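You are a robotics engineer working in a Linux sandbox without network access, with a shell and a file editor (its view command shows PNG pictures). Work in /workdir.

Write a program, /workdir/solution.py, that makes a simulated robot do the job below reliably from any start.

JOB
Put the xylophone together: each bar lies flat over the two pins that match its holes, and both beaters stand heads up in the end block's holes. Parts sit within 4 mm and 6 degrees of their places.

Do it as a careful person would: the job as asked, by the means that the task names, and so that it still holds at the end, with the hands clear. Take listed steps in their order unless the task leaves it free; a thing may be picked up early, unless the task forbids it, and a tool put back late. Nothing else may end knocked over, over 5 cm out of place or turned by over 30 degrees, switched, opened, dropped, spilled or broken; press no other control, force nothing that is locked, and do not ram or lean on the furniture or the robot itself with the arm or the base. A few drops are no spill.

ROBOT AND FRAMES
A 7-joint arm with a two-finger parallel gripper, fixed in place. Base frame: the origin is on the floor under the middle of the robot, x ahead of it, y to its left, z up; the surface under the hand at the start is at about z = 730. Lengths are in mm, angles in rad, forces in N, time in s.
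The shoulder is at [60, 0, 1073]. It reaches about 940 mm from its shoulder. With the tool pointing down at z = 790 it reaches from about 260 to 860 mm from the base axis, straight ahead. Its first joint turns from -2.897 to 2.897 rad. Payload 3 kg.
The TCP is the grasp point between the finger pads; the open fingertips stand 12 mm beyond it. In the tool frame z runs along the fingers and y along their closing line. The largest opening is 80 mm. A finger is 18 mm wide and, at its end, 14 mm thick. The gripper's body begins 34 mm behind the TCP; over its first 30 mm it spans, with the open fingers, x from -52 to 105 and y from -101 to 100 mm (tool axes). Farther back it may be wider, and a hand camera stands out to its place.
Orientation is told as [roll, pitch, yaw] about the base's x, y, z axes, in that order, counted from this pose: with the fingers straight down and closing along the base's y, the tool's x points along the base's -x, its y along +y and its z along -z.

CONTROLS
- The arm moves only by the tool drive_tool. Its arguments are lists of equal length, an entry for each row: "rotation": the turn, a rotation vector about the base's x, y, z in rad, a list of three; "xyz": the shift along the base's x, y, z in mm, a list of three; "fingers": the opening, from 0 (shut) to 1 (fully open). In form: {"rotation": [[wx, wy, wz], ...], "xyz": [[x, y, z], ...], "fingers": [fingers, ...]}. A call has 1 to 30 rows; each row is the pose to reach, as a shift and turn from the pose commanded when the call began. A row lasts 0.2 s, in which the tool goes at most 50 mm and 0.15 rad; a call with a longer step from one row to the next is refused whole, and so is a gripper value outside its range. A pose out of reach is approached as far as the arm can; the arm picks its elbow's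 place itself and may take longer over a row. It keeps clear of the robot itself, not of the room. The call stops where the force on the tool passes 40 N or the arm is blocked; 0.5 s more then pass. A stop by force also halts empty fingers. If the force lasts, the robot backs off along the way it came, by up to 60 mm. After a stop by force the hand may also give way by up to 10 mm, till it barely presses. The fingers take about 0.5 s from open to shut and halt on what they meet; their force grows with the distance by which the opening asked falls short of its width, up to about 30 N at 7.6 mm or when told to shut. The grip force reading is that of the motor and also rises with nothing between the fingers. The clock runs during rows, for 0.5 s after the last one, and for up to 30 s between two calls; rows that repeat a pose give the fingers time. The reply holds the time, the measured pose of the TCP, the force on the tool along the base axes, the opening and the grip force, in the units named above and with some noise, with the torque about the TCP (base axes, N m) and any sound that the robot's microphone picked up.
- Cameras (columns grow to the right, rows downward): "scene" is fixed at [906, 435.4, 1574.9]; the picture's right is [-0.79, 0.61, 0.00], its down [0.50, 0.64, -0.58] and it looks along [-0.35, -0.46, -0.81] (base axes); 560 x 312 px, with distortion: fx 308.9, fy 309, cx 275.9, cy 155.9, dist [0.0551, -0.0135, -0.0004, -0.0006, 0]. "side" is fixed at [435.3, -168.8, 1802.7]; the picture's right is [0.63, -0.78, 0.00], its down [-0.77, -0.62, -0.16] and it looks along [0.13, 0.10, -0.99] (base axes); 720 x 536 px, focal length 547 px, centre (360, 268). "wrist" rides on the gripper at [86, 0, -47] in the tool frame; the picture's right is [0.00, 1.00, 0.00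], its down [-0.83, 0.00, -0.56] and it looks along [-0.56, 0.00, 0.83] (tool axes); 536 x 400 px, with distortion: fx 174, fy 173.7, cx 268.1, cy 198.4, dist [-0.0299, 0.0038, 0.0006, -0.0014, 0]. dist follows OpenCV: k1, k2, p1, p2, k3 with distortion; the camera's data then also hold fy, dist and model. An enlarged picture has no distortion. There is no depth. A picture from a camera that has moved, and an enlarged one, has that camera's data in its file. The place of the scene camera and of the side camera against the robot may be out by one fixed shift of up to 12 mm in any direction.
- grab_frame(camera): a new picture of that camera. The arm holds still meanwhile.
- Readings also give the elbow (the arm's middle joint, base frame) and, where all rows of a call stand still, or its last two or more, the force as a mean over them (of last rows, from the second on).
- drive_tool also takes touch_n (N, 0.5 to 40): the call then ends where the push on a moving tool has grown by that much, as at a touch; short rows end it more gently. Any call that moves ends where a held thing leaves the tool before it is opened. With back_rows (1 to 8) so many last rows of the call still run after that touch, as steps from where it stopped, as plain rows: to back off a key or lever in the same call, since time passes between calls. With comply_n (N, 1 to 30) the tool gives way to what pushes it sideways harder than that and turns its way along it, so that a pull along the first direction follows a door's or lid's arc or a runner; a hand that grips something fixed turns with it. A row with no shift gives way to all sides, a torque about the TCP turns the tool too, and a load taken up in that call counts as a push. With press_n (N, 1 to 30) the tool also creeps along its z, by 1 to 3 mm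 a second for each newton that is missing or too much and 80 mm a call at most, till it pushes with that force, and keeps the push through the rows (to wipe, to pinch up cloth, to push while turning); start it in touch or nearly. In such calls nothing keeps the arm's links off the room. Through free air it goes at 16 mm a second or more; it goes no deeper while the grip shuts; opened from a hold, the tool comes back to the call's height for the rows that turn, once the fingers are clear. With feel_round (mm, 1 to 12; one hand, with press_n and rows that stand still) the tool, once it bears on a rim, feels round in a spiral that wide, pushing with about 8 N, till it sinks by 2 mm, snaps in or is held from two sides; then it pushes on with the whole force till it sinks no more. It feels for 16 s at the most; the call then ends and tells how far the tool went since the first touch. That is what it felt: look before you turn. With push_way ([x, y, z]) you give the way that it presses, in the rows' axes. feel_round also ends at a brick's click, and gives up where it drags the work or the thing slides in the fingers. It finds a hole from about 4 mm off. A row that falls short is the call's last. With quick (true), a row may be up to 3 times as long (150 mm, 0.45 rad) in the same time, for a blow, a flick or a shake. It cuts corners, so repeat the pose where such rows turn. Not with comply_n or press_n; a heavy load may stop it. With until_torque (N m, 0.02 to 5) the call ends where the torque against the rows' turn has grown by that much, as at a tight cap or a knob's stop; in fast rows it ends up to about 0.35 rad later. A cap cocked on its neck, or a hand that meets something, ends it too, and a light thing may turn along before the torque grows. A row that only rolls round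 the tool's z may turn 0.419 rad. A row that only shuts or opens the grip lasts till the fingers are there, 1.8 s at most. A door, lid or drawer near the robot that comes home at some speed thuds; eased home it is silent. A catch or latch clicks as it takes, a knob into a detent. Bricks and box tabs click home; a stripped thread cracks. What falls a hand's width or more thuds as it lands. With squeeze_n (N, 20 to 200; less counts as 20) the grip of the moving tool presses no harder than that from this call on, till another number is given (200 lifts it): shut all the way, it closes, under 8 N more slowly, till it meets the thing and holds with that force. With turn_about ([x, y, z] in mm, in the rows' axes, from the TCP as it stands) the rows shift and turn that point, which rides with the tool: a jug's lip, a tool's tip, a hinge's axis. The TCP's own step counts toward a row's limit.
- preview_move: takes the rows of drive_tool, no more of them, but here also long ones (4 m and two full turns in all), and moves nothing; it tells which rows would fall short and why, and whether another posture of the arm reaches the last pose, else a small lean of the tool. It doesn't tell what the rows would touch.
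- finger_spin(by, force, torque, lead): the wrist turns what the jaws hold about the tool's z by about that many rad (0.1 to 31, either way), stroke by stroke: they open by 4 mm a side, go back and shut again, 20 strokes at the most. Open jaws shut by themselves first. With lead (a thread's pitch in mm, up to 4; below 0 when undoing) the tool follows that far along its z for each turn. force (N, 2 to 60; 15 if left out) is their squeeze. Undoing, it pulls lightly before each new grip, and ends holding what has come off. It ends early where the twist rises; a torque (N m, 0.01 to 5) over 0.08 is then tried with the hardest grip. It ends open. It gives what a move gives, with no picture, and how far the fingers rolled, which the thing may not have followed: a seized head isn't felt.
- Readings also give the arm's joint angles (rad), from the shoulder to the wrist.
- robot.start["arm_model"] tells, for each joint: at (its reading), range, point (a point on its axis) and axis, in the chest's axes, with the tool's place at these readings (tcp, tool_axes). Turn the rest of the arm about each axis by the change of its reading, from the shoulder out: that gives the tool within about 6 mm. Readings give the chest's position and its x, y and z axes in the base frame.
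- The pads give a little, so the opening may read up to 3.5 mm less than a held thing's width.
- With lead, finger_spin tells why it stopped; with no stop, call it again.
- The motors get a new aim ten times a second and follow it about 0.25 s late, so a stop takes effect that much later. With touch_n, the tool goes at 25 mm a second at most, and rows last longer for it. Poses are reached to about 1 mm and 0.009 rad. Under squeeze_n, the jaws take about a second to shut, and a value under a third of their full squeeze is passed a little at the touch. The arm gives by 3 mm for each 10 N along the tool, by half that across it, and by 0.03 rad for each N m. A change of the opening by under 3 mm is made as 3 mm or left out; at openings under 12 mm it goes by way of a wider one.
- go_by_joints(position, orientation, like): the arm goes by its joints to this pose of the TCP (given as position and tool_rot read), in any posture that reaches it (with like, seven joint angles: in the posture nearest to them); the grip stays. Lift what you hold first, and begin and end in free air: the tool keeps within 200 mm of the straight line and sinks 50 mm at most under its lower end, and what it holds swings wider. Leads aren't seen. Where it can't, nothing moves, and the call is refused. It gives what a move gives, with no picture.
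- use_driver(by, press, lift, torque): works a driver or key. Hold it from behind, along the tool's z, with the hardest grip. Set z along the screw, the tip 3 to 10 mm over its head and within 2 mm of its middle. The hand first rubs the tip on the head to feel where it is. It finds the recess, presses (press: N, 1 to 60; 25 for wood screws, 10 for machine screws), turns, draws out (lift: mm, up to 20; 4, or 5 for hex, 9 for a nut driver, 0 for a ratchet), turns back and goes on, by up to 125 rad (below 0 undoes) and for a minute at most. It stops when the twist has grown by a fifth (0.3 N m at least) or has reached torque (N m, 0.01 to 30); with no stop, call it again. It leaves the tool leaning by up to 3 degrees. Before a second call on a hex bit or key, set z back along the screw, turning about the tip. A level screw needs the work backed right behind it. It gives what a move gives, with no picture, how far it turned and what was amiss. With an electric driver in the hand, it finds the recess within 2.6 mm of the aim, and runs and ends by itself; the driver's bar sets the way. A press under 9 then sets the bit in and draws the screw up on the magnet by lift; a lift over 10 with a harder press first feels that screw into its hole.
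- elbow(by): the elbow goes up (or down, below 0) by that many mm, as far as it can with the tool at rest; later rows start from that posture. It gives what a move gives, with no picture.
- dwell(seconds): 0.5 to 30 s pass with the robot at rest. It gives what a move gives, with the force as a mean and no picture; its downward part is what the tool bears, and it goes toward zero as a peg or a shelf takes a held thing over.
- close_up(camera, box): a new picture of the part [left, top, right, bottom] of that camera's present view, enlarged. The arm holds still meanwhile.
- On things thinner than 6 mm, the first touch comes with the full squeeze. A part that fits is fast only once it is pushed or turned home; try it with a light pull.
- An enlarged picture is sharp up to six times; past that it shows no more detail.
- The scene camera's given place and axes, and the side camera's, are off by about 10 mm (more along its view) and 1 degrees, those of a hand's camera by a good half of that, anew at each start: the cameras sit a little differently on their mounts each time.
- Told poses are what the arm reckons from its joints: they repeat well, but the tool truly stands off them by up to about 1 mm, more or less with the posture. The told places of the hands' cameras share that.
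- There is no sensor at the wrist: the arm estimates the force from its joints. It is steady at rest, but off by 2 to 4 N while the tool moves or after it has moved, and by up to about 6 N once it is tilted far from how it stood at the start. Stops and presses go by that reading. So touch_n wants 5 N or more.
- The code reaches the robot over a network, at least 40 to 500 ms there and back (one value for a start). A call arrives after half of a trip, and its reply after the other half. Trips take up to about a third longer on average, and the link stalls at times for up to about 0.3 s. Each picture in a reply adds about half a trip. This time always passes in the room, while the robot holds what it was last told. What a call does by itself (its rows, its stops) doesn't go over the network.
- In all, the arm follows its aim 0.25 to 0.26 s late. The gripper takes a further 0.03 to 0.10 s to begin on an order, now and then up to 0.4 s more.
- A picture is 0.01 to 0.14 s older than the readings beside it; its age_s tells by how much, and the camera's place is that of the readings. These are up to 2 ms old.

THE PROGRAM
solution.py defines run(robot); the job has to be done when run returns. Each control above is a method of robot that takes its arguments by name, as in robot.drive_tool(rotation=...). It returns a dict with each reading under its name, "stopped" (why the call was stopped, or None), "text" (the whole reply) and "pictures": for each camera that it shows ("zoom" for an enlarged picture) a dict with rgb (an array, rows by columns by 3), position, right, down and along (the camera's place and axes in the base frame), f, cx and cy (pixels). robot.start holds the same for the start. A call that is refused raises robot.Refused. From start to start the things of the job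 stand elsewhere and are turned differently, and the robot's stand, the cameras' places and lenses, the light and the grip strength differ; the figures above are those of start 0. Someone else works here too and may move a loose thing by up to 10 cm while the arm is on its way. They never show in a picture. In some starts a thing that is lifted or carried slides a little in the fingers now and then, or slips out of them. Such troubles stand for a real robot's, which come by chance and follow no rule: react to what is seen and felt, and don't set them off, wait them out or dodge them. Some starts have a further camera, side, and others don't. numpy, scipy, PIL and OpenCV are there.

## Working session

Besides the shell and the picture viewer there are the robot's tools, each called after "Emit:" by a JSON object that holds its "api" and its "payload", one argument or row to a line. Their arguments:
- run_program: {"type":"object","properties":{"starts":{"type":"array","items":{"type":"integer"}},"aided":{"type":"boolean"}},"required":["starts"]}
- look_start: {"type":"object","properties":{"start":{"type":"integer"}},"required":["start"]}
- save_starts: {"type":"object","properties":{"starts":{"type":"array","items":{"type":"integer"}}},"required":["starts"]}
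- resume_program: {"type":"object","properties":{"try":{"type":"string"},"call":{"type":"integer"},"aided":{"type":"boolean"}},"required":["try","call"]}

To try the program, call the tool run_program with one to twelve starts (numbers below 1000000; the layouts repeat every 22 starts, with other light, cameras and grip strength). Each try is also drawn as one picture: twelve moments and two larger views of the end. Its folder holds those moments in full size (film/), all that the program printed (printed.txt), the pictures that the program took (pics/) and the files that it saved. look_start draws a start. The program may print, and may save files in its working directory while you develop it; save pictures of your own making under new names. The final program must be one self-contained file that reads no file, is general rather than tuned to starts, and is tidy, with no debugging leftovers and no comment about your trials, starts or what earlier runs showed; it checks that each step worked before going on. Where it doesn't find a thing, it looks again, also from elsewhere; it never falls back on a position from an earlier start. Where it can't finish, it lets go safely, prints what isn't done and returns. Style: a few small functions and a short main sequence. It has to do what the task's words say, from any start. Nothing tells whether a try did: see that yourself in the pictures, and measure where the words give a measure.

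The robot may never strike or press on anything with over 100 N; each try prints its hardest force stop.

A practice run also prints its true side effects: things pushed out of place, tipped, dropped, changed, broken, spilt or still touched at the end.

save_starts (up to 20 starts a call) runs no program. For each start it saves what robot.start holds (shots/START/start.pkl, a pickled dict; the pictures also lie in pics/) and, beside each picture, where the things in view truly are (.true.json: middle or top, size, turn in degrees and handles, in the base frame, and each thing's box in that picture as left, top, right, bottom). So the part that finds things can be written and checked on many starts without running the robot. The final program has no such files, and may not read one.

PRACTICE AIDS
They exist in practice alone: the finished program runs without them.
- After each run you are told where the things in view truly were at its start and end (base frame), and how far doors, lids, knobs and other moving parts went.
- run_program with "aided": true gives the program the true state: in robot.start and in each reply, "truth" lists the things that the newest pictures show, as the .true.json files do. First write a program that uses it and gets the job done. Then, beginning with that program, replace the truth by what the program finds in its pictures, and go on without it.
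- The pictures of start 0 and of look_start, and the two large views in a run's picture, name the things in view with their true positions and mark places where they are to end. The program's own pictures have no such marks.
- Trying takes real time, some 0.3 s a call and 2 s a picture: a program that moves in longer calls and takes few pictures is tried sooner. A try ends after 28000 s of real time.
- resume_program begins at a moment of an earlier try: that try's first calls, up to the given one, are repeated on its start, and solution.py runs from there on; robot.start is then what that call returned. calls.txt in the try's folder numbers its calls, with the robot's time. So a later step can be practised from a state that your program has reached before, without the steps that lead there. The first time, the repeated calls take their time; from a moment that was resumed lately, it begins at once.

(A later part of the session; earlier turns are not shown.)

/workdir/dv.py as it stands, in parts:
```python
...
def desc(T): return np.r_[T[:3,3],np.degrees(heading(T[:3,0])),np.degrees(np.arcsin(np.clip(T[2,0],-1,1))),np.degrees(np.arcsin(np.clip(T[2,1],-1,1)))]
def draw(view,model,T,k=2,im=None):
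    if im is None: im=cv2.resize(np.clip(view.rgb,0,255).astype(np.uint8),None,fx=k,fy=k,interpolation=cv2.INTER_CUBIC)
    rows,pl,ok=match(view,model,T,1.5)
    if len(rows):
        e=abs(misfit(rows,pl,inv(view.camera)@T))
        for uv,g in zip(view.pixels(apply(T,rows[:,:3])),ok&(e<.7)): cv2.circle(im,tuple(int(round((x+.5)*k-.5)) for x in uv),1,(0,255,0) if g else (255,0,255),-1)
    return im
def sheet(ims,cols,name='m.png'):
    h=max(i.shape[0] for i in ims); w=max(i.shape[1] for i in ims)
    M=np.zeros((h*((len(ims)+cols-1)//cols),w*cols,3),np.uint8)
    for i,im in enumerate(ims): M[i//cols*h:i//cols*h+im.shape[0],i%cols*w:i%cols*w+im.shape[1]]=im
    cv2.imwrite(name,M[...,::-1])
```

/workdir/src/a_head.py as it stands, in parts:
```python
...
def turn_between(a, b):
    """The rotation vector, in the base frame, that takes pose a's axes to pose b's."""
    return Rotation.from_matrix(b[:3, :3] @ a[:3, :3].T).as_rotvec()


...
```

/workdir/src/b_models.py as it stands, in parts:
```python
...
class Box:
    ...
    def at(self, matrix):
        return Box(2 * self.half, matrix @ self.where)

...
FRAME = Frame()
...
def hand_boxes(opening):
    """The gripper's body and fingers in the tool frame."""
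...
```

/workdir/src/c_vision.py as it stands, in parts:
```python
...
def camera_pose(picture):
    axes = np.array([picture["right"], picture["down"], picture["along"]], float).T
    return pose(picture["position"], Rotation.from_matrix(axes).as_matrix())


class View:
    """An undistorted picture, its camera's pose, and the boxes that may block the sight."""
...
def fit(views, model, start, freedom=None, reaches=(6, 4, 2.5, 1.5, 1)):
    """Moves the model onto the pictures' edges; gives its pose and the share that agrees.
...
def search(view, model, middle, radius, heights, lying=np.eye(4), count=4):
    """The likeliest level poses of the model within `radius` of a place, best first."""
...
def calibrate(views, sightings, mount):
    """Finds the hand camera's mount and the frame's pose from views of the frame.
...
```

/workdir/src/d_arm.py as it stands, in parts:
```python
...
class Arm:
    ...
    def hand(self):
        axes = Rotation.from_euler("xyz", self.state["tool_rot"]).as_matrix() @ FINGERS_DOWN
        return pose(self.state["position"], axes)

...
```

```bash
cd /workdir; cat > t2.py <<'E'
from dv import *
def load(d):
    D=pickle.load(open(d+'/log.pkl','rb')); L=D['log'][1:]
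    V=[View(l['pic'],l['hand']@D['mount'],l['hand'],[b.at(l['hand']) for b in hand_boxes(80)]) for l in L]
    return D,L,V
if __name__=='__main__':
  out={}
  for s in (0,2,6,20):
    D,L,V=load(f'runs/008_start{s}')
    tm=np.array([np.r_[(inv(l['hand'])@camera_pose(l['pic']))[:3,3],1000*turn_between(D['mount'],inv(l['hand'])@camera_pose(l['pic']))] for l in L])
    print(s,'told mount',D['mount'][:3,3],tm.mean(0),tm.std(0))
    S=[];t=time.time()
    for v in V[:9]:
        best=max((fit([v],FRAME,g,[20]*6,(8,6,4,2.5,1.5)) for g in search(v,FRAME,D['g'][:3,3],50,[727,742,757],count=1)),key=lambda r:r[1])
        S.append(best[0]); print('  ',desc(best[0]),round(best[1],2))
    m,F=calibrate(V[:9],S,D['mount'])
    print(' mount',m[:3,3],1000*turn_between(D['mount'],m),'frame',desc(F),round(time.time()-t,1))
    for v in V[:9]:
        w,a=fit([v],FRAME,F,[20,20,20,0,0,20],(2,1.5,1)); print('   ',desc(inv(F)@w)[:4],round(a,2))
    for v in V: v.camera=v.hand@m
    out[s]=(V,m,F)
  pickle.dump({s:([v.__dict__|{'screens':[]} for v in V],m,F) for s,(V,m,F) in out.items()},open('cal.pkl','wb'))
  V,m,F=out[2]; sheet([draw(V[i],FRAME,F) for i in (1,3,6,7)],2)
E
python3 t2.py
```

```text
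0 told mount [ 85.5    1.03 -47.3 ] [ 85.54   0.72 -47.05   0.19  -0.09   0.3 ] [0.14 0.22 0.17 0.88 1.01 0.71]
   [681.8  -87.62 735.35   0.01   0.87  -0.21] 0.68
   [683.73 -76.76 738.12  -0.04  -0.31   1.02] 0.82
   [681.13 -82.58 735.37  -0.32   0.01  -0.16] 0.77
   [681.17 -86.26 736.08   0.03   0.92  -0.21] 0.83
   [684.87 -86.32 738.36  -0.13   1.18  -0.22] 0.89
   [677.18 -88.46 726.95   0.76   0.34  -3.42] 0.6
   [ 682.46 -101.64  733.59    0.07    1.25   -0.37] 0.52
   [682.21 -87.83 740.99   0.42   0.72  -0.12] 0.83
   [673.32 -57.57 743.24   0.17   1.72  -1.43] 0.58
 mount [ 86.24   6.6  -54.41] [-3.48 14.22  1.85] frame [677.97 -80.09 742.78  -0.09   0.     0.  ] 16.3
    [-0.02 -0.37 -1.05 -0.03] 0.66
    [ 0.01 -0.13  0.21 -0.05] 0.78
    [-0.27 -0.09  0.65  0.06] 0.77
    [ 0.14 -0.01  0.19  0.01] 0.82
    [ 0.28  0.02 -0.25 -0.03] 0.89
    [-0.07  0.02 -0.18 -0.  ] 0.86
    [ 0.05 -0.61 -0.41  0.04] 0.81
    [0.01 0.65 0.57 0.01] 0.83
    [-0.01  0.15  0.47 -0.01] 0.79
2 told mount [ 85.49   0.9  -47.03] [ 85.54   0.75 -47.06   0.21  -0.34  -1.06] [0.14 0.16 0.22 0.67 0.89 0.74]
   [671.95  22.17 748.9    0.04  -0.47  -0.31] 0.76
   [673.04  17.43 749.48   0.13  -0.21  -0.05] 0.86
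   [672.51  18.79 750.51   0.23  -0.67  -0.12] 0.83
   [672.77  23.83 749.61   0.14  -0.44  -0.18] 0.86
   [669.39  22.96 747.24  -0.08  -0.3   -0.3 ] 0.89
   [676.31  23.33 749.44   0.15  -0.48  -0.19] 0.87
   [674.48   7.21 747.78   0.13  -0.39  -0.11] 0.54
   [672.45  26.9  747.77  -0.16  -0.69  -0.26] 0.84
   [679.52   7.46 746.4    0.06  -0.21   0.22] 0.58
 mount [ 83.65  -3.05 -37.76] [-6.09 -7.98  0.64] frame [676.31  20.3  740.62   0.01   0.     0.  ] 16.2
    [-0.31 -0.33 -0.48 -0.03] 0.75
    [-0.05  0.18  0.02  0.1 ] 0.82
    [ 0.21  0.12  0.86 -0.1 ] 0.83
    [-0.36  0.57  0.42  0.04] 0.86
    [ 0.02 -0.03  0.1  -0.01] 0.89
    [ 0.15  0.31 -0.5  -0.02] 0.87
    [ 0.04 -0.65  0.04  0.03] 0.89
    [-0.03 -0.11  0.25 -0.  ] 0.86
    [ 0.03  0.26  0.42 -0.02] 0.81
6 told mount [ 85.69   1.2  -47.03] [ 85.57   0.96 -46.94  -0.54   1.94   0.09] [0.24 0.36 0.23 1.26 0.98 0.5 ]
   [537.37 496.25 744.21  45.12   0.22  -0.24] 0.75
   [531.82 494.08 745.27  45.18  -0.32   0.3 ] 0.83
   [537.6  494.17 745.31  45.04  -0.28  -0.26] 0.82
   [536.   495.31 744.5   45.21   0.06  -0.33] 0.88
   [535.7  494.65 745.83  44.96   0.23  -0.33] 0.9
   [537.33 496.56 744.28  45.22   0.23  -0.22] 0.93
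   [537.09 495.94 744.99  45.14   0.26  -0.26] 0.85
   [535.35 496.67 744.45  45.16  -0.45  -0.22] 0.84
   [549.53 480.02 742.    45.16   0.39  -0.21] 0.58
 mount [ 88.18  -0.15 -43.76] [-4.11  4.88  3.72] frame [534.94 492.88 741.17  44.97   0.     0.  ] 15.5
    [ 0.4   0.17 -0.54 -0.07] 0.73
    [ 0.03 -0.26  0.26 -0.  ] 0.82
    [-0.12  0.09  0.44  0.04] 0.82
    [-0.39  0.03  0.26  0.05] 0.88
    [ 0.17  0.04  0.02 -0.08] 0.9
    [ 0.23  0.06  0.23 -0.  ] 0.93
    [ 0.15 -0.26  0.01 -0.03] 0.85
    [-0.35  0.04 -0.23 -0.12] 0.85
    [-0.14  0.79  0.11 -0.03] 0.79
20 told mount [ 84.7   0.8 -45.7] [ 84.51   0.68 -45.51  -0.74   0.45  -0.52] [0.19 0.13 0.14 0.79 0.97 0.64]
   [691.05 -35.01 729.57   0.14   0.31  -0.7 ] 0.66
   [680.31 -17.12 730.51   0.04   0.31   0.57] 0.83
   [689.27 -27.69 729.51  -0.16  -0.57  -0.76] 0.8
   [689.49 -33.17 728.2    0.06   0.44  -0.79] 0.85
   [694.31 -33.93 735.91  -0.3    0.59  -0.78] 0.88
   [685.26 -33.97 725.43   0.37   0.48  -0.73] 0.89
   [690.02 -33.77 730.     0.16   0.53  -0.77] 0.82
   [690.35 -38.52 733.64   0.3    0.2   -0.55] 0.86
   [672.97 -42.   730.65   0.12  -2.06  -0.78] 0.72
 mount [ 95.86   1.87 -58.02] [-13.57   9.1    2.03] frame [677.04 -29.96 741.07  -0.03   0.     0.  ] 15.5
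    [ 0.29 -0.17 -0.56  0.01] 0.67
    [ 0.08 -0.07  0.6  -0.05] 0.84
    [-0.13  0.08  0.46  0.02] 0.77
    [ 0.    0.09  0.16 -0.04] 0.83
    [ 0.23  0.   -0.18 -0.04] 0.87
    [-0.09 -0.31 -0.17  0.03] 0.89
    [ 0.08 -0.58 -0.09  0.05] 0.82
    [ 0.01  0.38 -0.04 -0.06] 0.86
    [0.   0.3  0.42 0.07] 0.73
```

View /workdir/m.png

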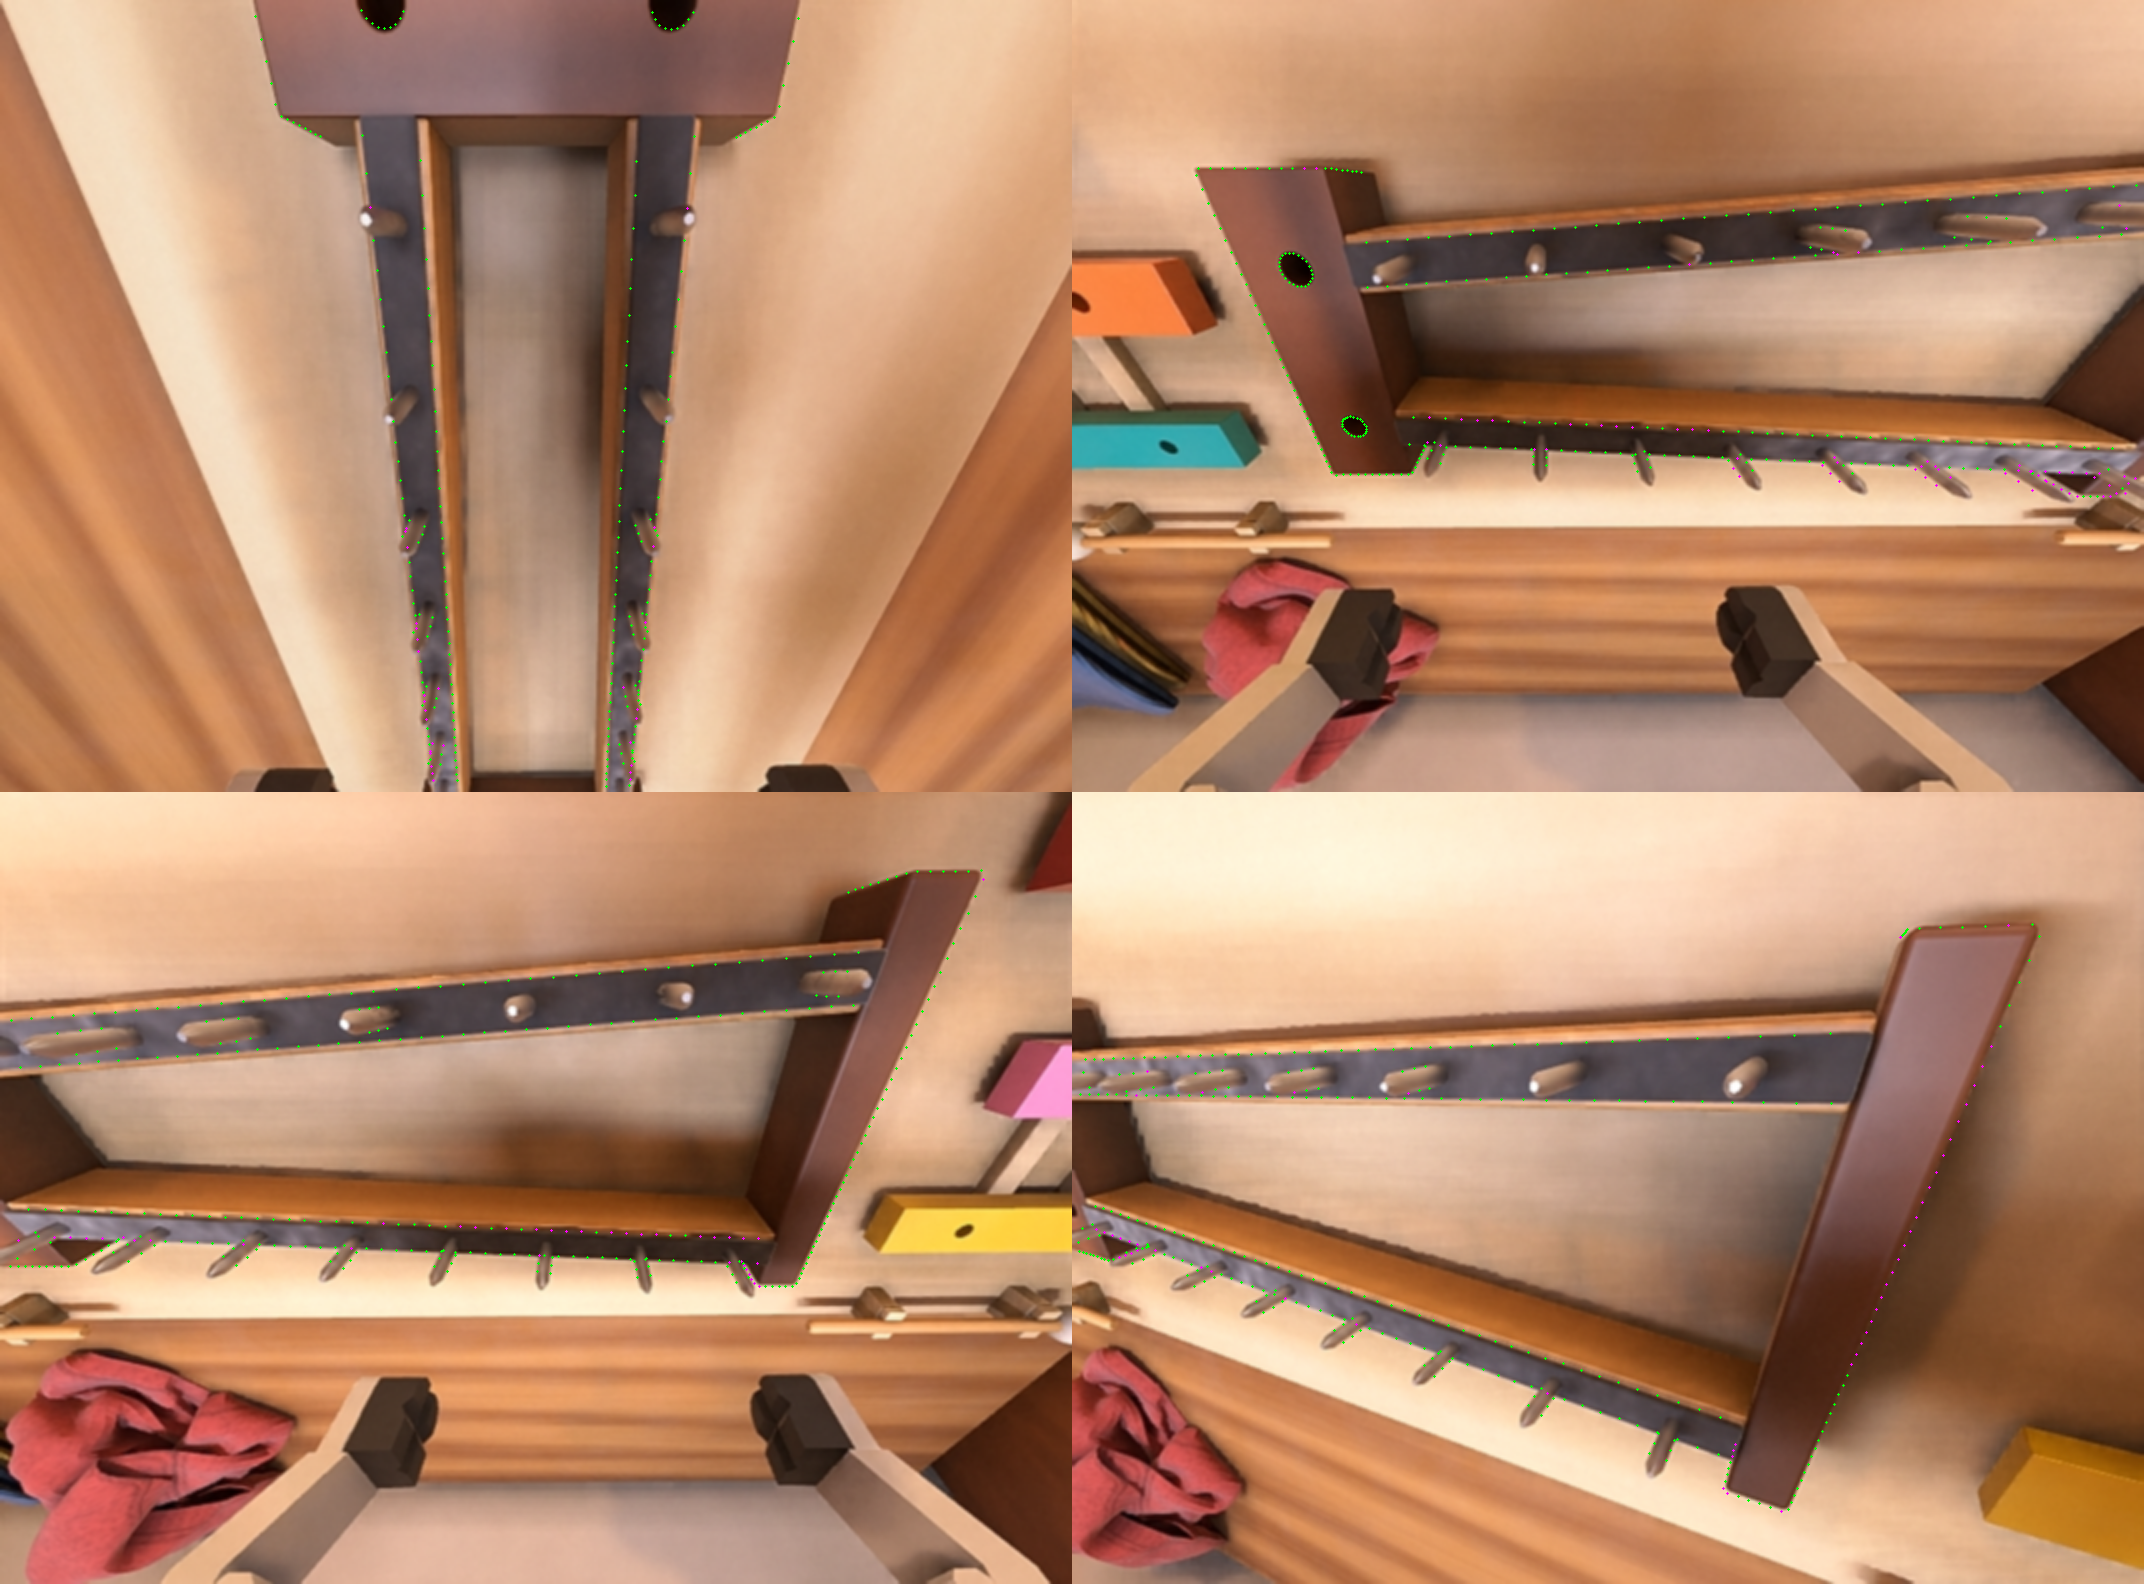

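```bash
cd /workdir; ls; cat src/a_head.py src/b_models.py
```

```text
cal.pkl
devlib.py
dv.py
geo.py
m.png
m2.png
m_scene0.png
m_scene1.png
m_wrist0.png
m_wrist1.png
mont.py
pics
runs
shots
show.py
solution.py
src
start0
t1.py
t2.py
vlog.py
"""Puts the xylophone together.

Every part is found by fitting its outline to pictures of the hand camera, whose mount is
first calibrated on the xylophone's frame. Lengths are in mm, poses are 4x4 matrices.
"""
import cv2
import numpy as np
from numpy.linalg import inv, norm
from scipy.ndimage import gaussian_filter1d
from scipy.optimize import least_squares
from scipy.spatial.transform import Rotation

X, Y, Z = np.eye(3)
TABLE = 730.0
SHOULDER = np.array([60.0, 0.0, 1073.0])
FINGERTIP = 12.0                    # how far the fingers stand beyond the TCP
FINGERS_DOWN = np.diag([-1.0, 1.0, -1.0])


class Trouble(Exception):
    """A step did not work."""


# ---------------------------------------------------------------- geometry

def turn(vector):
    return Rotation.from_rotvec(vector).as_matrix()


def turn_between(a, b):
    """The rotation vector, in the base frame, that takes pose a's axes to pose b's."""
    return Rotation.from_matrix(b[:3, :3] @ a[:3, :3].T).as_rotvec()


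def pose(place=(0, 0, 0), axes=np.eye(3)):
    matrix = np.eye(4)
    matrix[:3, :3], matrix[:3, 3] = axes, place
    return matrix


def step(six):
    """A small motion from a shift in mm and a turn in hundredths of a radian."""
    return pose(six[:3], turn(six[3:] / 100))


def apply(matrix, points):
    return np.asarray(points, float) @ matrix[:3, :3].T + matrix[:3, 3]


def raised(matrix, by):
    return pose(by * Z) @ matrix


def unit(vectors):
    return vectors / np.maximum(norm(vectors, axis=-1, keepdims=True), 1e-9)


def heading(vector):
    return np.arctan2(vector[1], vector[0])


def wrap(angle):
    return (angle + np.pi) % (2 * np.pi) - np.pi


# ---------------------------------------------------------------- the parts' shapes
# An outline has a row for each sample: its place, the edge's direction, the way out of
# the shape, and what the inside looks like.

PLAIN, DARK, OWN = 0, 1, 2


def samples(places, along, out, inside):
    count = len(places)
    return np.c_[places, np.broadcast_to(along, (count, 3)),
                 np.broadcast_to(out, (count, 3)), np.full(count, inside)]


def line(a, b, out, inside, every=3.0):
    count = max(int(norm(b - a) / every), 2)
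    places = a + np.outer((np.arange(count) + 0.5) / count, b - a)
    return samples(places, unit(b - a), out, inside)


def ring(centre, axis, radius, inside, count=16):
    first = unit(np.cross(axis, X if abs(axis[0]) < 0.9 else Y))
    angle = np.arange(count)[:, None] * 2 * np.pi / count
    out = np.cos(angle) * first + np.sin(angle) * np.cross(axis, first)
    return samples(centre + radius * out, np.cross(axis, out), out, inside)


def rod(a, b, radius, eye, every=3.0):
    """The two flanks of a round rod as the eye sees them."""
    axis = unit(b - a)
    sight = (eye - a) - (eye - a) @ axis * axis
    sine = min(radius / max(norm(sight), 1e-6), 1.0)
    flanks = [sine * unit(sight) + side * np.sqrt(1 - sine ** 2) * np.cross(axis, unit(sight))
              for side in (-1, 1)]
    return np.vstack([line(a + radius * out, b + radius * out, out, PLAIN, every)
                      for out in flanks])


class Box:
    def __init__(self, size, where):
        self.half, self.where = np.asarray(size, float) / 2, where

    def at(self, matrix):
        return Box(2 * self.half, matrix @ self.where)

    def outline(self, eye, inside):
        """Samples of the edges that part a face in view from one that is turned away."""
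        eye, axes, rows = apply(inv(self.where), eye), np.eye(3), []
        for a, b, c in ((0, 1, 2), (1, 2, 0), (2, 0, 1)):
            for sb, sc in ((1, 1), (1, -1), (-1, 1), (-1, -1)):
                if (sb * eye[b] > self.half[b]) != (sc * eye[c] > self.half[c]):
                    out = sb * axes[b] + sc * axes[c]
                    ends = [apply(self.where, (out + s * axes[a]) * self.half) for s in (-1, 1)]
                    rows.append(line(*ends, self.where[:3, :3] @ unit(out), inside))
        return np.vstack(rows) if rows else np.zeros((0, 10))

    def hides(self, eye, points, margin=0.5):
        back = inv(self.where)
        eye, half = apply(back, eye), self.half + margin
        sight = apply(back, points) - eye + 1e-9
        low, high = (-half - eye) / sight, (half - eye) / sight
        enters, leaves = np.minimum(low, high).max(-1), np.maximum(low, high).min(-1)
        return (enters < leaves) & (enters < 1) & (leaves > 0)

    def distance(self, points):
        return norm(np.maximum(abs(apply(inv(self.where), points)) - self.half, 0), axis=-1)


def darkness(rgb):
    return -2.5 * np.log(rgb[..., 0] + 10)


class Frame:
    """Origin under its middle, y from the beaters' block to the wide end, z up."""
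    name = "frame"
    FELT, PIN_TOP, BLOCK_TOP, HOLE_DEPTH = 40.0, 64.0, 38.0, 30.0
    SLOTS = -121.5 + 37.0 * np.arange(8)            # the pairs of pins along y
    SPANS = 60.4 + 4.44 * np.arange(8)              # from pin to pin in each pair
    HOLES = np.array([[28.0, -157.0, BLOCK_TOP], [-28.0, -157.0, BLOCK_TOP]])
    HOLE_RADIUS, PIN_RADIUS, FELT_WIDTH = 4.6, 2.4, 11.6
    BLOCK, END = (105.0, 33.7, 38.0, -157.0), (135.0, 18.0, 38.0, 165.0)
    face, grain, turns = 39.0, 3.0, np.radians(np.arange(0, 360, 2))
    freedom = np.array([20, 20, 0, 0, 0, 20.0])

    def __init__(self):
        self.ends = [Box(end[:3], pose([0, end[3], end[2] / 2])) for end in (self.BLOCK, self.END)]
        slope = (self.SPANS[1] - self.SPANS[0]) / 2 / (self.SLOTS[1] - self.SLOTS[0])
        middle = self.SPANS.mean() / 2, self.SLOTS.mean()
        rails = [pose([s * middle[0], middle[1], 0], turn(-s * slope * Z)) for s in (-1, 1)]
        self.felts = [Box((self.FELT_WIDTH, 292, 2), raised(r, self.FELT - 1)) for r in rails]
        self.boxes = self.ends + [Box((14, 296, 38), raised(r, 19)) for r in rails]
        self.pins = [np.array([s * span / 2, y, self.FELT])
                     for y, span in zip(self.SLOTS, self.SPANS) for s in (-1, 1)]

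    tone = staticmethod(darkness)

    def outline(self, eye):
        ends = np.vstack([box.outline(eye, DARK) for box in self.ends])
        felts = np.vstack([box.outline(eye, DARK) for box in self.felts])
        rows = [ends[ends[:, 2] > 12], felts[abs(felts[:, 4]) > 0.9][::2]]
        rows += [ring(hole, Z, self.HOLE_RADIUS, DARK, 24) for hole in self.HOLES]
        rows += [rod(pin + 5 * Z, pin + 19 * Z, self.PIN_RADIUS, eye, 4)
                 for pin in self.pins if norm((eye - pin)[:2]) > 0.4 * (eye - pin)[2]]
        rows = np.vstack(rows)
        hidden = np.any([box.hides(eye, rows[:, :3], -0.7) for box in self.boxes], axis=0)
        return rows[~hidden]

    def seat(self, bar):
        """Where a bar lies on the pair of pins that matches its holes."""
        slot = np.argmin(abs(self.SPANS - bar.span))
        return pose([0, self.SLOTS[slot], self.FELT + bar.THICK / 2])


class Bar:
    """Origin in its middle, x along it, z through its holes."""
    WIDTH, THICK, HOLE_RADIUS = 25.0, 12.7, 3.6
    face, grain, turns = THICK / 2, 1.5, np.radians(np.arange(0, 180, 3))
    freedom = np.array([20, 20, 20, 3, 10, 20.0])

    def __init__(self, colour, length, hue, hue_range, saturation):
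        self.name, self.length, self.span = colour + " bar", length, 0.555 * length
        self.hue, self.hue_range, self.saturation = hue, hue_range, saturation
        self.boxes = [Box((length, self.WIDTH, self.THICK), pose())]

    def tone(self, rgb):
        hue, saturation, _ = cv2.split(cv2.cvtColor(np.float32(rgb / 255), cv2.COLOR_RGB2HSV))
        off = ((hue - self.hue + 180) % 360 - 180) / self.hue_range
        return np.exp(-off ** 2 / 2) * np.clip((saturation - self.saturation) / 0.2, 0, 1)

    def outline(self, eye):
        top = np.sign(eye[2]) * self.THICK / 2 * Z
        holes = [ring(top + s * self.span / 2 * X, Z, self.HOLE_RADIUS, DARK)
                 for s in (-1, 1) if abs(eye[2]) > 0.3 * norm(eye)]
        return np.vstack([self.boxes[0].outline(eye, OWN)] + holes)


class Beater:
    """Origin in its middle, x from the handle's end to the head."""
    name = "beater"
    LENGTH, RADIUS, HEAD = 159.0, 3.75, 10.9
    TIP, BALL = -LENGTH / 2 * X, (LENGTH / 2 - HEAD) * X
    face, grain, turns = 0.0, 1.5, np.radians(np.arange(0, 360, 2))
    freedom = np.array([20, 20, 20, 0, 10, 20.0])
    boxes = [Box((LENGTH, 2 * RADIUS, 2 * RADIUS), pose()), Box([2 * HEAD] * 3, pose(BALL))]

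    @staticmethod
    def tone(rgb):
        return 2.5 * np.log(rgb.min(-1) + 20)

    def outline(self, eye):
        sight, sine = unit(eye - self.BALL), self.HEAD / norm(eye - self.BALL)
        ball = ring(self.BALL + sine * self.HEAD * sight, sight,
                    self.HEAD * np.sqrt(1 - sine ** 2), OWN, 48)
        shaft = rod(self.TIP + 2 * X, self.BALL - self.HEAD * X, self.RADIUS, eye)
        shaft = shaft[unit(eye - shaft[:, :3]) @ sight < np.sqrt(1 - sine ** 2)]
        end = ring(self.TIP, X, self.RADIUS - 0.4, PLAIN)
        end = end[end[:, 6:9] @ unit(eye * [0, 1, 1]) * np.sign(eye[0] - self.TIP[0]) > 0.5]
        end[:, 6:9] = -X
        return np.vstack([ball, shaft, end])


FRAME = Frame()
BARS = [Bar("red", 165, 358, 7, 0.35), Bar("orange", 157, 19, 5, 0.5),
        Bar("yellow", 149, 44, 6, 0.45), Bar("green", 141, 122, 22, 0.15),
        Bar("teal", 133, 182, 15, 0.2), Bar("blue", 125, 226, 13, 0.25),
        Bar("purple", 117, 274, 15, 0.25), Bar("pink", 109, 328, 13, 0.15)]


def hand_boxes(opening):
    """The gripper's body and fingers in the tool frame."""
    boxes = [Box((62, 204, 70), pose([0, 0, -69]))]
    for side in (-1, 1):
        boxes.append(Box((18, 14, 24), pose([0, side * (opening / 2 + 7), 0])))
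        boxes.append(Box((21, 28, 26), pose([0, side * (opening / 2 + 15), -23])))
    return boxes
```

```bash
cd /workdir; cat src/c_vision.py src/d_arm.py
```

```text
# ---------------------------------------------------------------- seeing

def camera_pose(picture):
    axes = np.array([picture["right"], picture["down"], picture["along"]], float).T
    return pose(picture["position"], Rotation.from_matrix(axes).as_matrix())


class View:
    """An undistorted picture, its camera's pose, and the boxes that may block the sight."""

    def __init__(self, picture, camera, hand=None, screens=()):
        self.rgb = cv2.GaussianBlur(np.float32(picture["rgb"]), (0, 0), 0.7)
        self.f, self.centre = picture["f"], np.array([picture["cx"], picture["cy"]])
        self.camera, self.hand, self.screens = camera, hand, list(screens)

    def pixels(self, points):
        local = apply(inv(self.camera), points)
        return np.float32(local[..., :2] / np.maximum(local[..., 2:], 1e-3) * self.f + self.centre)

    def colours(self, points):
        return cv2.remap(self.rgb, self.pixels(points).clip(-1, 9999), None, cv2.INTER_LINEAR,
                         borderMode=cv2.BORDER_REPLICATE)

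    def sees(self, points):
        pixels = self.pixels(points)
        seen = ((pixels > 2) & (pixels < np.array(self.rgb.shape[1::-1]) - 3)).all(-1)
        for box in self.screens:
            seen &= ~box.hides(self.camera[:3, 3], points)
        return seen


def edge_strength(model, colours, inside, blur):
    """How much each step of the colour profiles looks like the way out of the model."""
    def slope(values):
        return gaussian_filter1d(values, blur, axis=1, order=1, mode="nearest") * 2.5 * blur

    strength = norm(slope(colours), axis=-1) / (colours.mean((1, 2))[:, None] + 30)
    for kind, tone in ((DARK, darkness), (OWN, model.tone)):
        rows = inside == kind
        if rows.any():
            fall = -slope(tone(colours[rows]))
            strength[rows] *= np.clip((0.25 if kind == OWN else 0) + 3 * fall, 0, 1)
    return strength


def match(view, model, where, reach):
    """Seeks each outline sample's edge up to `reach` mm to either side.

    Gives the samples in sight, the edges as planes through the camera, and which were found.
    """
    eye = view.camera[:3, 3]
    rows = model.outline(apply(inv(where), eye))
    rows = rows[view.sees(apply(where, rows[:, :3]))]
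    if len(rows) == 0:
        return rows, np.zeros((0, 3)), np.zeros(0, bool)
    places = apply(where, rows[:, :3])
    along, out = rows[:, 3:6] @ where[:3, :3].T, rows[:, 6:9] @ where[:3, :3].T
    across = unit(np.cross(along, places - eye))
    across *= np.sign((across * out).sum(1))[:, None]
    pixel = np.median(norm(places - eye, axis=1)) / view.f
    offsets = np.linspace(-1, 1, 49) * (reach + 2 * pixel)
    spacing = offsets[1] - offsets[0]
    profile = places[:, None] + offsets[:, None] * across[:, None]
    colours = np.mean([view.colours(profile + s * along[:, None]) for s in (-0.5, 0, 0.5)], axis=0)
    strength = edge_strength(model, colours, rows[:, 9], max(0.6 * pixel / spacing, 1.2))
    peaks = (strength >= np.roll(strength, 1, 1)) & (strength > np.roll(strength, -1, 1))
    merit = (peaks * np.sqrt(strength) * np.exp(-0.5 * (offsets / reach) ** 2))[:, 2:-2]
    best, index = merit.argmax(1) + 2, np.arange(len(rows))
    before, peak, after = (strength[index, best + k] for k in (-1, 0, 1))
    shift = np.clip((after - before) / (2 * (2 * peak - before - after) + 1e-9), -1, 1)
    edges = places + (offsets[best] + shift * spacing)[:, None] * across
    planes = unit(np.cross(along, edges - eye)) @ view.camera[:3, :3]
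    return rows, planes, (merit.max(1) > 0) & (peak > 0.05)


def misfit(rows, planes, in_camera):
    return (apply(in_camera, rows[:, :3]) * planes).sum(1)


def fit(views, model, start, freedom=None, reaches=(6, 4, 2.5, 1.5, 1)):
    """Moves the model onto the pictures' edges; gives its pose and the share that agrees.

    `freedom` tells how far each of the six ways to move is left to the pictures.
    """
    freedom = model.freedom if freedom is None else np.asarray(freedom, float)
    free, six = freedom > 0, np.zeros(6)
    for reach in reaches:
        matches = [match(view, model, start @ step(six), reach) for view in views]
        found = [(rows[ok], planes[ok], inv(view.camera) @ start)
                 for view, (rows, planes, ok) in zip(views, matches)]
        if sum(len(rows) for rows, _, _ in found) < 25:
            return start, 0.0

        def errors(values):
            six[free] = values
            moved = step(six)
            return np.concatenate([misfit(rows, planes, base @ moved) for rows, planes, base in found]
                                  + [0.5 * values / freedom[free]])

        six[free] = least_squares(errors, six[free], loss="cauchy", f_scale=reach / 4, max_nfev=15).x
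    where = start @ step(six)
    return where, agreement(views, model, where)


def agreement(views, model, where):
    """The share of the outline that lies on edges; each kind of edge has its say."""
    kinds, hits = [], []
    for view in views:
        rows, planes, ok = match(view, model, where, 1.5)
        kinds.append(rows[:, 9])
        hits.append(ok & (abs(misfit(rows, planes, inv(view.camera) @ where)) < 0.7))
    kinds, hits = np.concatenate(kinds), np.concatenate(hits)
    if len(hits) < 40:
        return 0.0
    return float(np.mean([hits.mean()] + [hits[kinds == kind].mean() for kind in np.unique(kinds)]))


def plan_maps(view, model, middle, half):
    """The picture as seen from above at one height: the model's tone, and the edges' directions."""
    ticks = np.arange(-half, half + 1) * model.grain
    grid = np.dstack(np.meshgrid(ticks, ticks) + (np.zeros((len(ticks),) * 2),)) + middle
    rgb = view.colours(grid)
    seen = cv2.erode(np.float32(view.sees(grid)), np.ones((3, 3)))
    logs = np.log(rgb + 20)
    dx, dy = (cv2.Sobel(logs, cv2.CV_32F, *order, scale=1 / 8) for order in ((1, 0), (0, 1)))
    total = (dx * dx + dy * dy).sum(-1) + 0.004
    tone = np.float32(model.tone(rgb))
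    if not isinstance(model, Bar):
        tone = np.tanh(1.5 * (tone - cv2.blur(tone, (21, 21))))
    maps = np.dstack([tone, (dx * dx - dy * dy).sum(-1) / total, (2 * dx * dy).sum(-1) / total])
    return cv2.GaussianBlur(maps * seen[..., None], (0, 0), 0.8)


def template(model, rows, yaw, half):
    """What plan_maps should show where the outline `rows` lies turned by yaw."""
    places, out = rows[:, :3] @ turn(yaw * Z).T, unit((rows[:, 6:9] @ turn(yaw * Z).T)[:, :2])
    toned = rows[:, 9] == (DARK if model is FRAME else OWN)
    angle = 2 * np.arctan2(out[:, 1], out[:, 0])
    picture = np.zeros((2 * half + 1, 2 * half + 1, 3), np.float32)
    for channel, offset, weights in ((0, -3.5, toned / toned.sum()), (0, 4, -0.5 * toned / toned.sum()),
                                     (1, 0, np.cos(angle) / len(rows)), (2, 0, np.sin(angle) / len(rows))):
        u, v = np.rint((places[:, :2] + offset * out) / model.grain + half).astype(int).T
        np.add.at(picture[..., channel], (v, u), weights)
    return picture


def search(view, model, middle, radius, heights, lying=np.eye(4), count=4):
    """The likeliest level poses of the model within `radius` of a place, best first."""
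    rows = model.outline(apply(inv(lying), 1e4 * Z))
    rows = np.c_[apply(lying, rows[:, :3]), rows[:, 3:6], rows[:, 6:9] @ lying[:3, :3].T, rows[:, 9]]
    half, room = int((norm(rows[:, :2], axis=1).max() + 6) / model.grain) + 1, int(radius / model.grain)
    maps = [plan_maps(view, model, np.array([*middle[:2], z + model.face]), half + room) for z in heights]
    peaks = []
    for yaw in model.turns:
        pattern = template(model, rows, yaw, half)
        for z, plan in zip(heights, maps):
            scores = cv2.matchTemplate(plan, pattern, cv2.TM_CCORR)
            for _ in range(2):
                _, score, _, spot = cv2.minMaxLoc(scores)
                peaks.append((score, *(middle[:2] + (np.array(spot) - room) * model.grain), z, yaw))
                cv2.circle(scores, spot, int(30 / model.grain), -9, -1)
    chosen = []
    for _, x, y, z, yaw in sorted(peaks, reverse=True):
        guess = pose([x, y, z], turn(yaw * Z)) @ lying
        if all(norm((guess - other)[:2, 3]) > 15 or guess[:3, 0] @ other[:3, 0] < 0.9 for other in chosen):
            chosen.append(guess)
            if len(chosen) == count:
                break
    return chosen


def calibrate(views, sightings, mount):
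    """Finds the hand camera's mount and the frame's pose from views of the frame.

    `sightings` are the frame's poses as each view alone has them.
    """
    middle = np.median([where[:3, 3] for where in sightings], axis=0)
    start = pose(middle, turn(heading(np.sum([where[:3, 0] for where in sightings], axis=0)) * Z))
    values = np.zeros(10)

    def result(values):
        return mount @ step(values[:6]), start @ step(np.r_[values[6:9], 0, 0, values[9]])

    for reach in (1.5, 2, 1.5, 1):
        matches = [match(view, FRAME, where, reach) for view, where in zip(views, sightings)]

        def errors(values):
            camera, frame = result(values)
            return np.concatenate([misfit(rows[ok], planes[ok], inv(view.hand @ camera) @ frame)
                                   for view, (rows, planes, ok) in zip(views, matches)])

        if not values.any():
            values = least_squares(errors, values, loss="soft_l1").x
        values = least_squares(errors, values, loss="cauchy", f_scale=0.5).x
        camera, frame = result(values)
        sightings = [frame] * len(views)
        for view in views:
            view.camera = view.hand @ camera
    return camera, frame


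# ---------------------------------------------------------------- moving

def attitude(yaw, lean=(0, 0, 0)):
    """Tool axes: fingers down, turned by yaw, then leaned by a level rotation vector."""
    return turn(lean) @ turn(yaw * Z) @ FINGERS_DOWN


def wrist_turn(hand):
    """The pose as place, yaw and lean; the yaw is the one within the last joint's range."""
    sideways = np.cross(-Z, hand[:3, 2])
    lean = unit(sideways) * np.arctan2(norm(sideways), -hand[2, 2])
    yaw = heading(-turn(-lean) @ hand[:3, 0])
    middle = heading(hand[:3, 3] - SHOULDER) + np.pi / 4
    return np.r_[hand[:3, 3], middle + wrap(yaw - middle), lean]


def stretch(hand):
    """How far the arm would have to stretch, in mm, beyond what it does with ease."""
    wrist = apply(hand, -207 * Z) - SHOULDER
    along = wrist @ hand[:3, 2]
    return np.hypot(along, norm(wrist - along * hand[:3, 2]) - 88) - 711


def path(start, goal, stride):
    """Poses from start to goal, at most `stride` mm (or that many 300ths of a radian) apart."""
    a, b = wrist_turn(start), wrist_turn(goal)
    count = int(max(norm(b[:3] - a[:3]), 300 * (abs(b[3] - a[3]) + norm(b[4:] - a[4:]))) / stride) + 1
    return [pose(q[:3], attitude(q[3], q[4:])) for q in np.linspace(a, b, count + 1)[1:]]


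def surface_points(boxes, every=20):
    points = []
    for box in boxes:
        ticks = [np.linspace(-h, h, int(2 * h / every) + 2) for h in box.half]
        points.append(apply(box.where, np.stack(np.meshgrid(*ticks), -1).reshape(-1, 3)))
    return np.vstack(points)


def hand_hull(opening, every=20):
    """Points on the fingers, the body, the camera and the wrist, in the tool frame."""
    more = [Box((80, 36, 40), pose([66, 0, -54])), Box((104, 104, 130), pose([0, 0, -165]))]
    return surface_points(hand_boxes(opening) + more, every)


class Arm:
    """The robot's controls in terms of absolute poses."""

    def __init__(self, robot):
        self.robot, self.state = robot, robot.start
        self.aim, self.opening = self.hand, 80.0
        self.lens = robot.start["pictures"]["wrist"]
        self.mount = inv(self.hand) @ camera_pose(self.lens)

    @property
    def hand(self):
        axes = Rotation.from_euler("xyz", self.state["tool_rot"]).as_matrix() @ FINGERS_DOWN
        return pose(self.state["position"], axes)

    @property
    def width(self):
        return self.state["gripper_width"]

    def drive(self, poses, **options):
        """Runs through the poses; gives False if the arm was stopped or fell short."""
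        for first in range(0, len(poses), 21):
            rows = poses[first:first + 21]
            self.state = self.robot.drive_tool(
                xyz=[(row - self.aim)[:3, 3].tolist() for row in rows],
                rotation=[turn_between(self.aim, row).tolist() for row in rows],
                fingers=[self.opening / 80] * len(rows), **options)
            if self.state["stopped"] or "out of reach" in self.state["text"]:
                self.aim = self.hand
                return False
            # The reckoned aim is drawn toward the measured pose, so that it cannot drift.
            last = rows[-1]
            self.aim = pose(0.7 * last[:3, 3] + 0.3 * self.hand[:3, 3],
                            turn(0.3 * turn_between(last, self.hand)) @ last[:3, :3])
        return True

    def move(self, *goals, stride=30):
        poses = [self.aim]
        for goal in goals:
            poses += path(poses[-1], goal, stride)
        if not self.drive(poses[1:] + poses[-1:]):
            raise Trouble(self.state["stopped"] or "a pose is out of reach")

    def feel_to(self, goal, stride=4, force=7):
        """Goes toward the goal till something is touched; gives the way that is left."""
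        self.drive(path(self.aim, goal, stride) + [goal], touch_n=force)
        return norm((goal - self.hand)[:3, 3])

    def grip(self, opening):
        self.opening = opening
        self.drive([self.aim] * 3)

    def facing(self, target, axes, distance, angle=0.35):
        """The hand's pose that has the target that far from the camera, leaned to stay in reach."""
        seen_at = self.mount[:3, 3] + distance * np.array([-np.sin(angle), 0, np.cos(angle)])
        outward = unit(np.cross(target - SHOULDER, Z))
        for lean in np.arange(0, 1.0, 0.05):
            leaned = turn(lean * outward) @ axes
            hand = pose(target - leaned @ seen_at, leaned)
            if stretch(hand) < -10:
                break
        return hand

    def look(self, points=None, screens=()):
        """A picture of the hand camera, enlarged to the points if they are given."""
        height, width = self.lens["rgb"].shape[:2]
        size = np.array([width, height])
        low, high = np.zeros(2), size
        if points is not None:
            pixels = View(self.lens, self.hand @ self.mount).pixels(points).clip(0, size)
            middle = (pixels.min(0) + pixels.max(0)) / 2
            half = size / 2 * np.clip((np.ptp(pixels, axis=0) + 24) / size, 0.2, 1).max()
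            middle = middle.clip(half, size - half)
            low, high = middle - half, middle + half
        box = [int(round(edge)) for edge in (*low, *high)]
        picture = self.robot.close_up(camera="wrist", box=box)["pictures"]["zoom"]
        hand = self.hand
        own = [box.at(hand) for box in hand_boxes(self.width)]
        return View(picture, hand @ self.mount, hand, own + list(screens))

    def look_from_room(self, camera):
        height, width = self.robot.start["pictures"][camera]["rgb"].shape[:2]
        picture = self.robot.close_up(camera=camera, box=[0, 0, width, height])["pictures"]["zoom"]
        return View(picture, camera_pose(picture))
```

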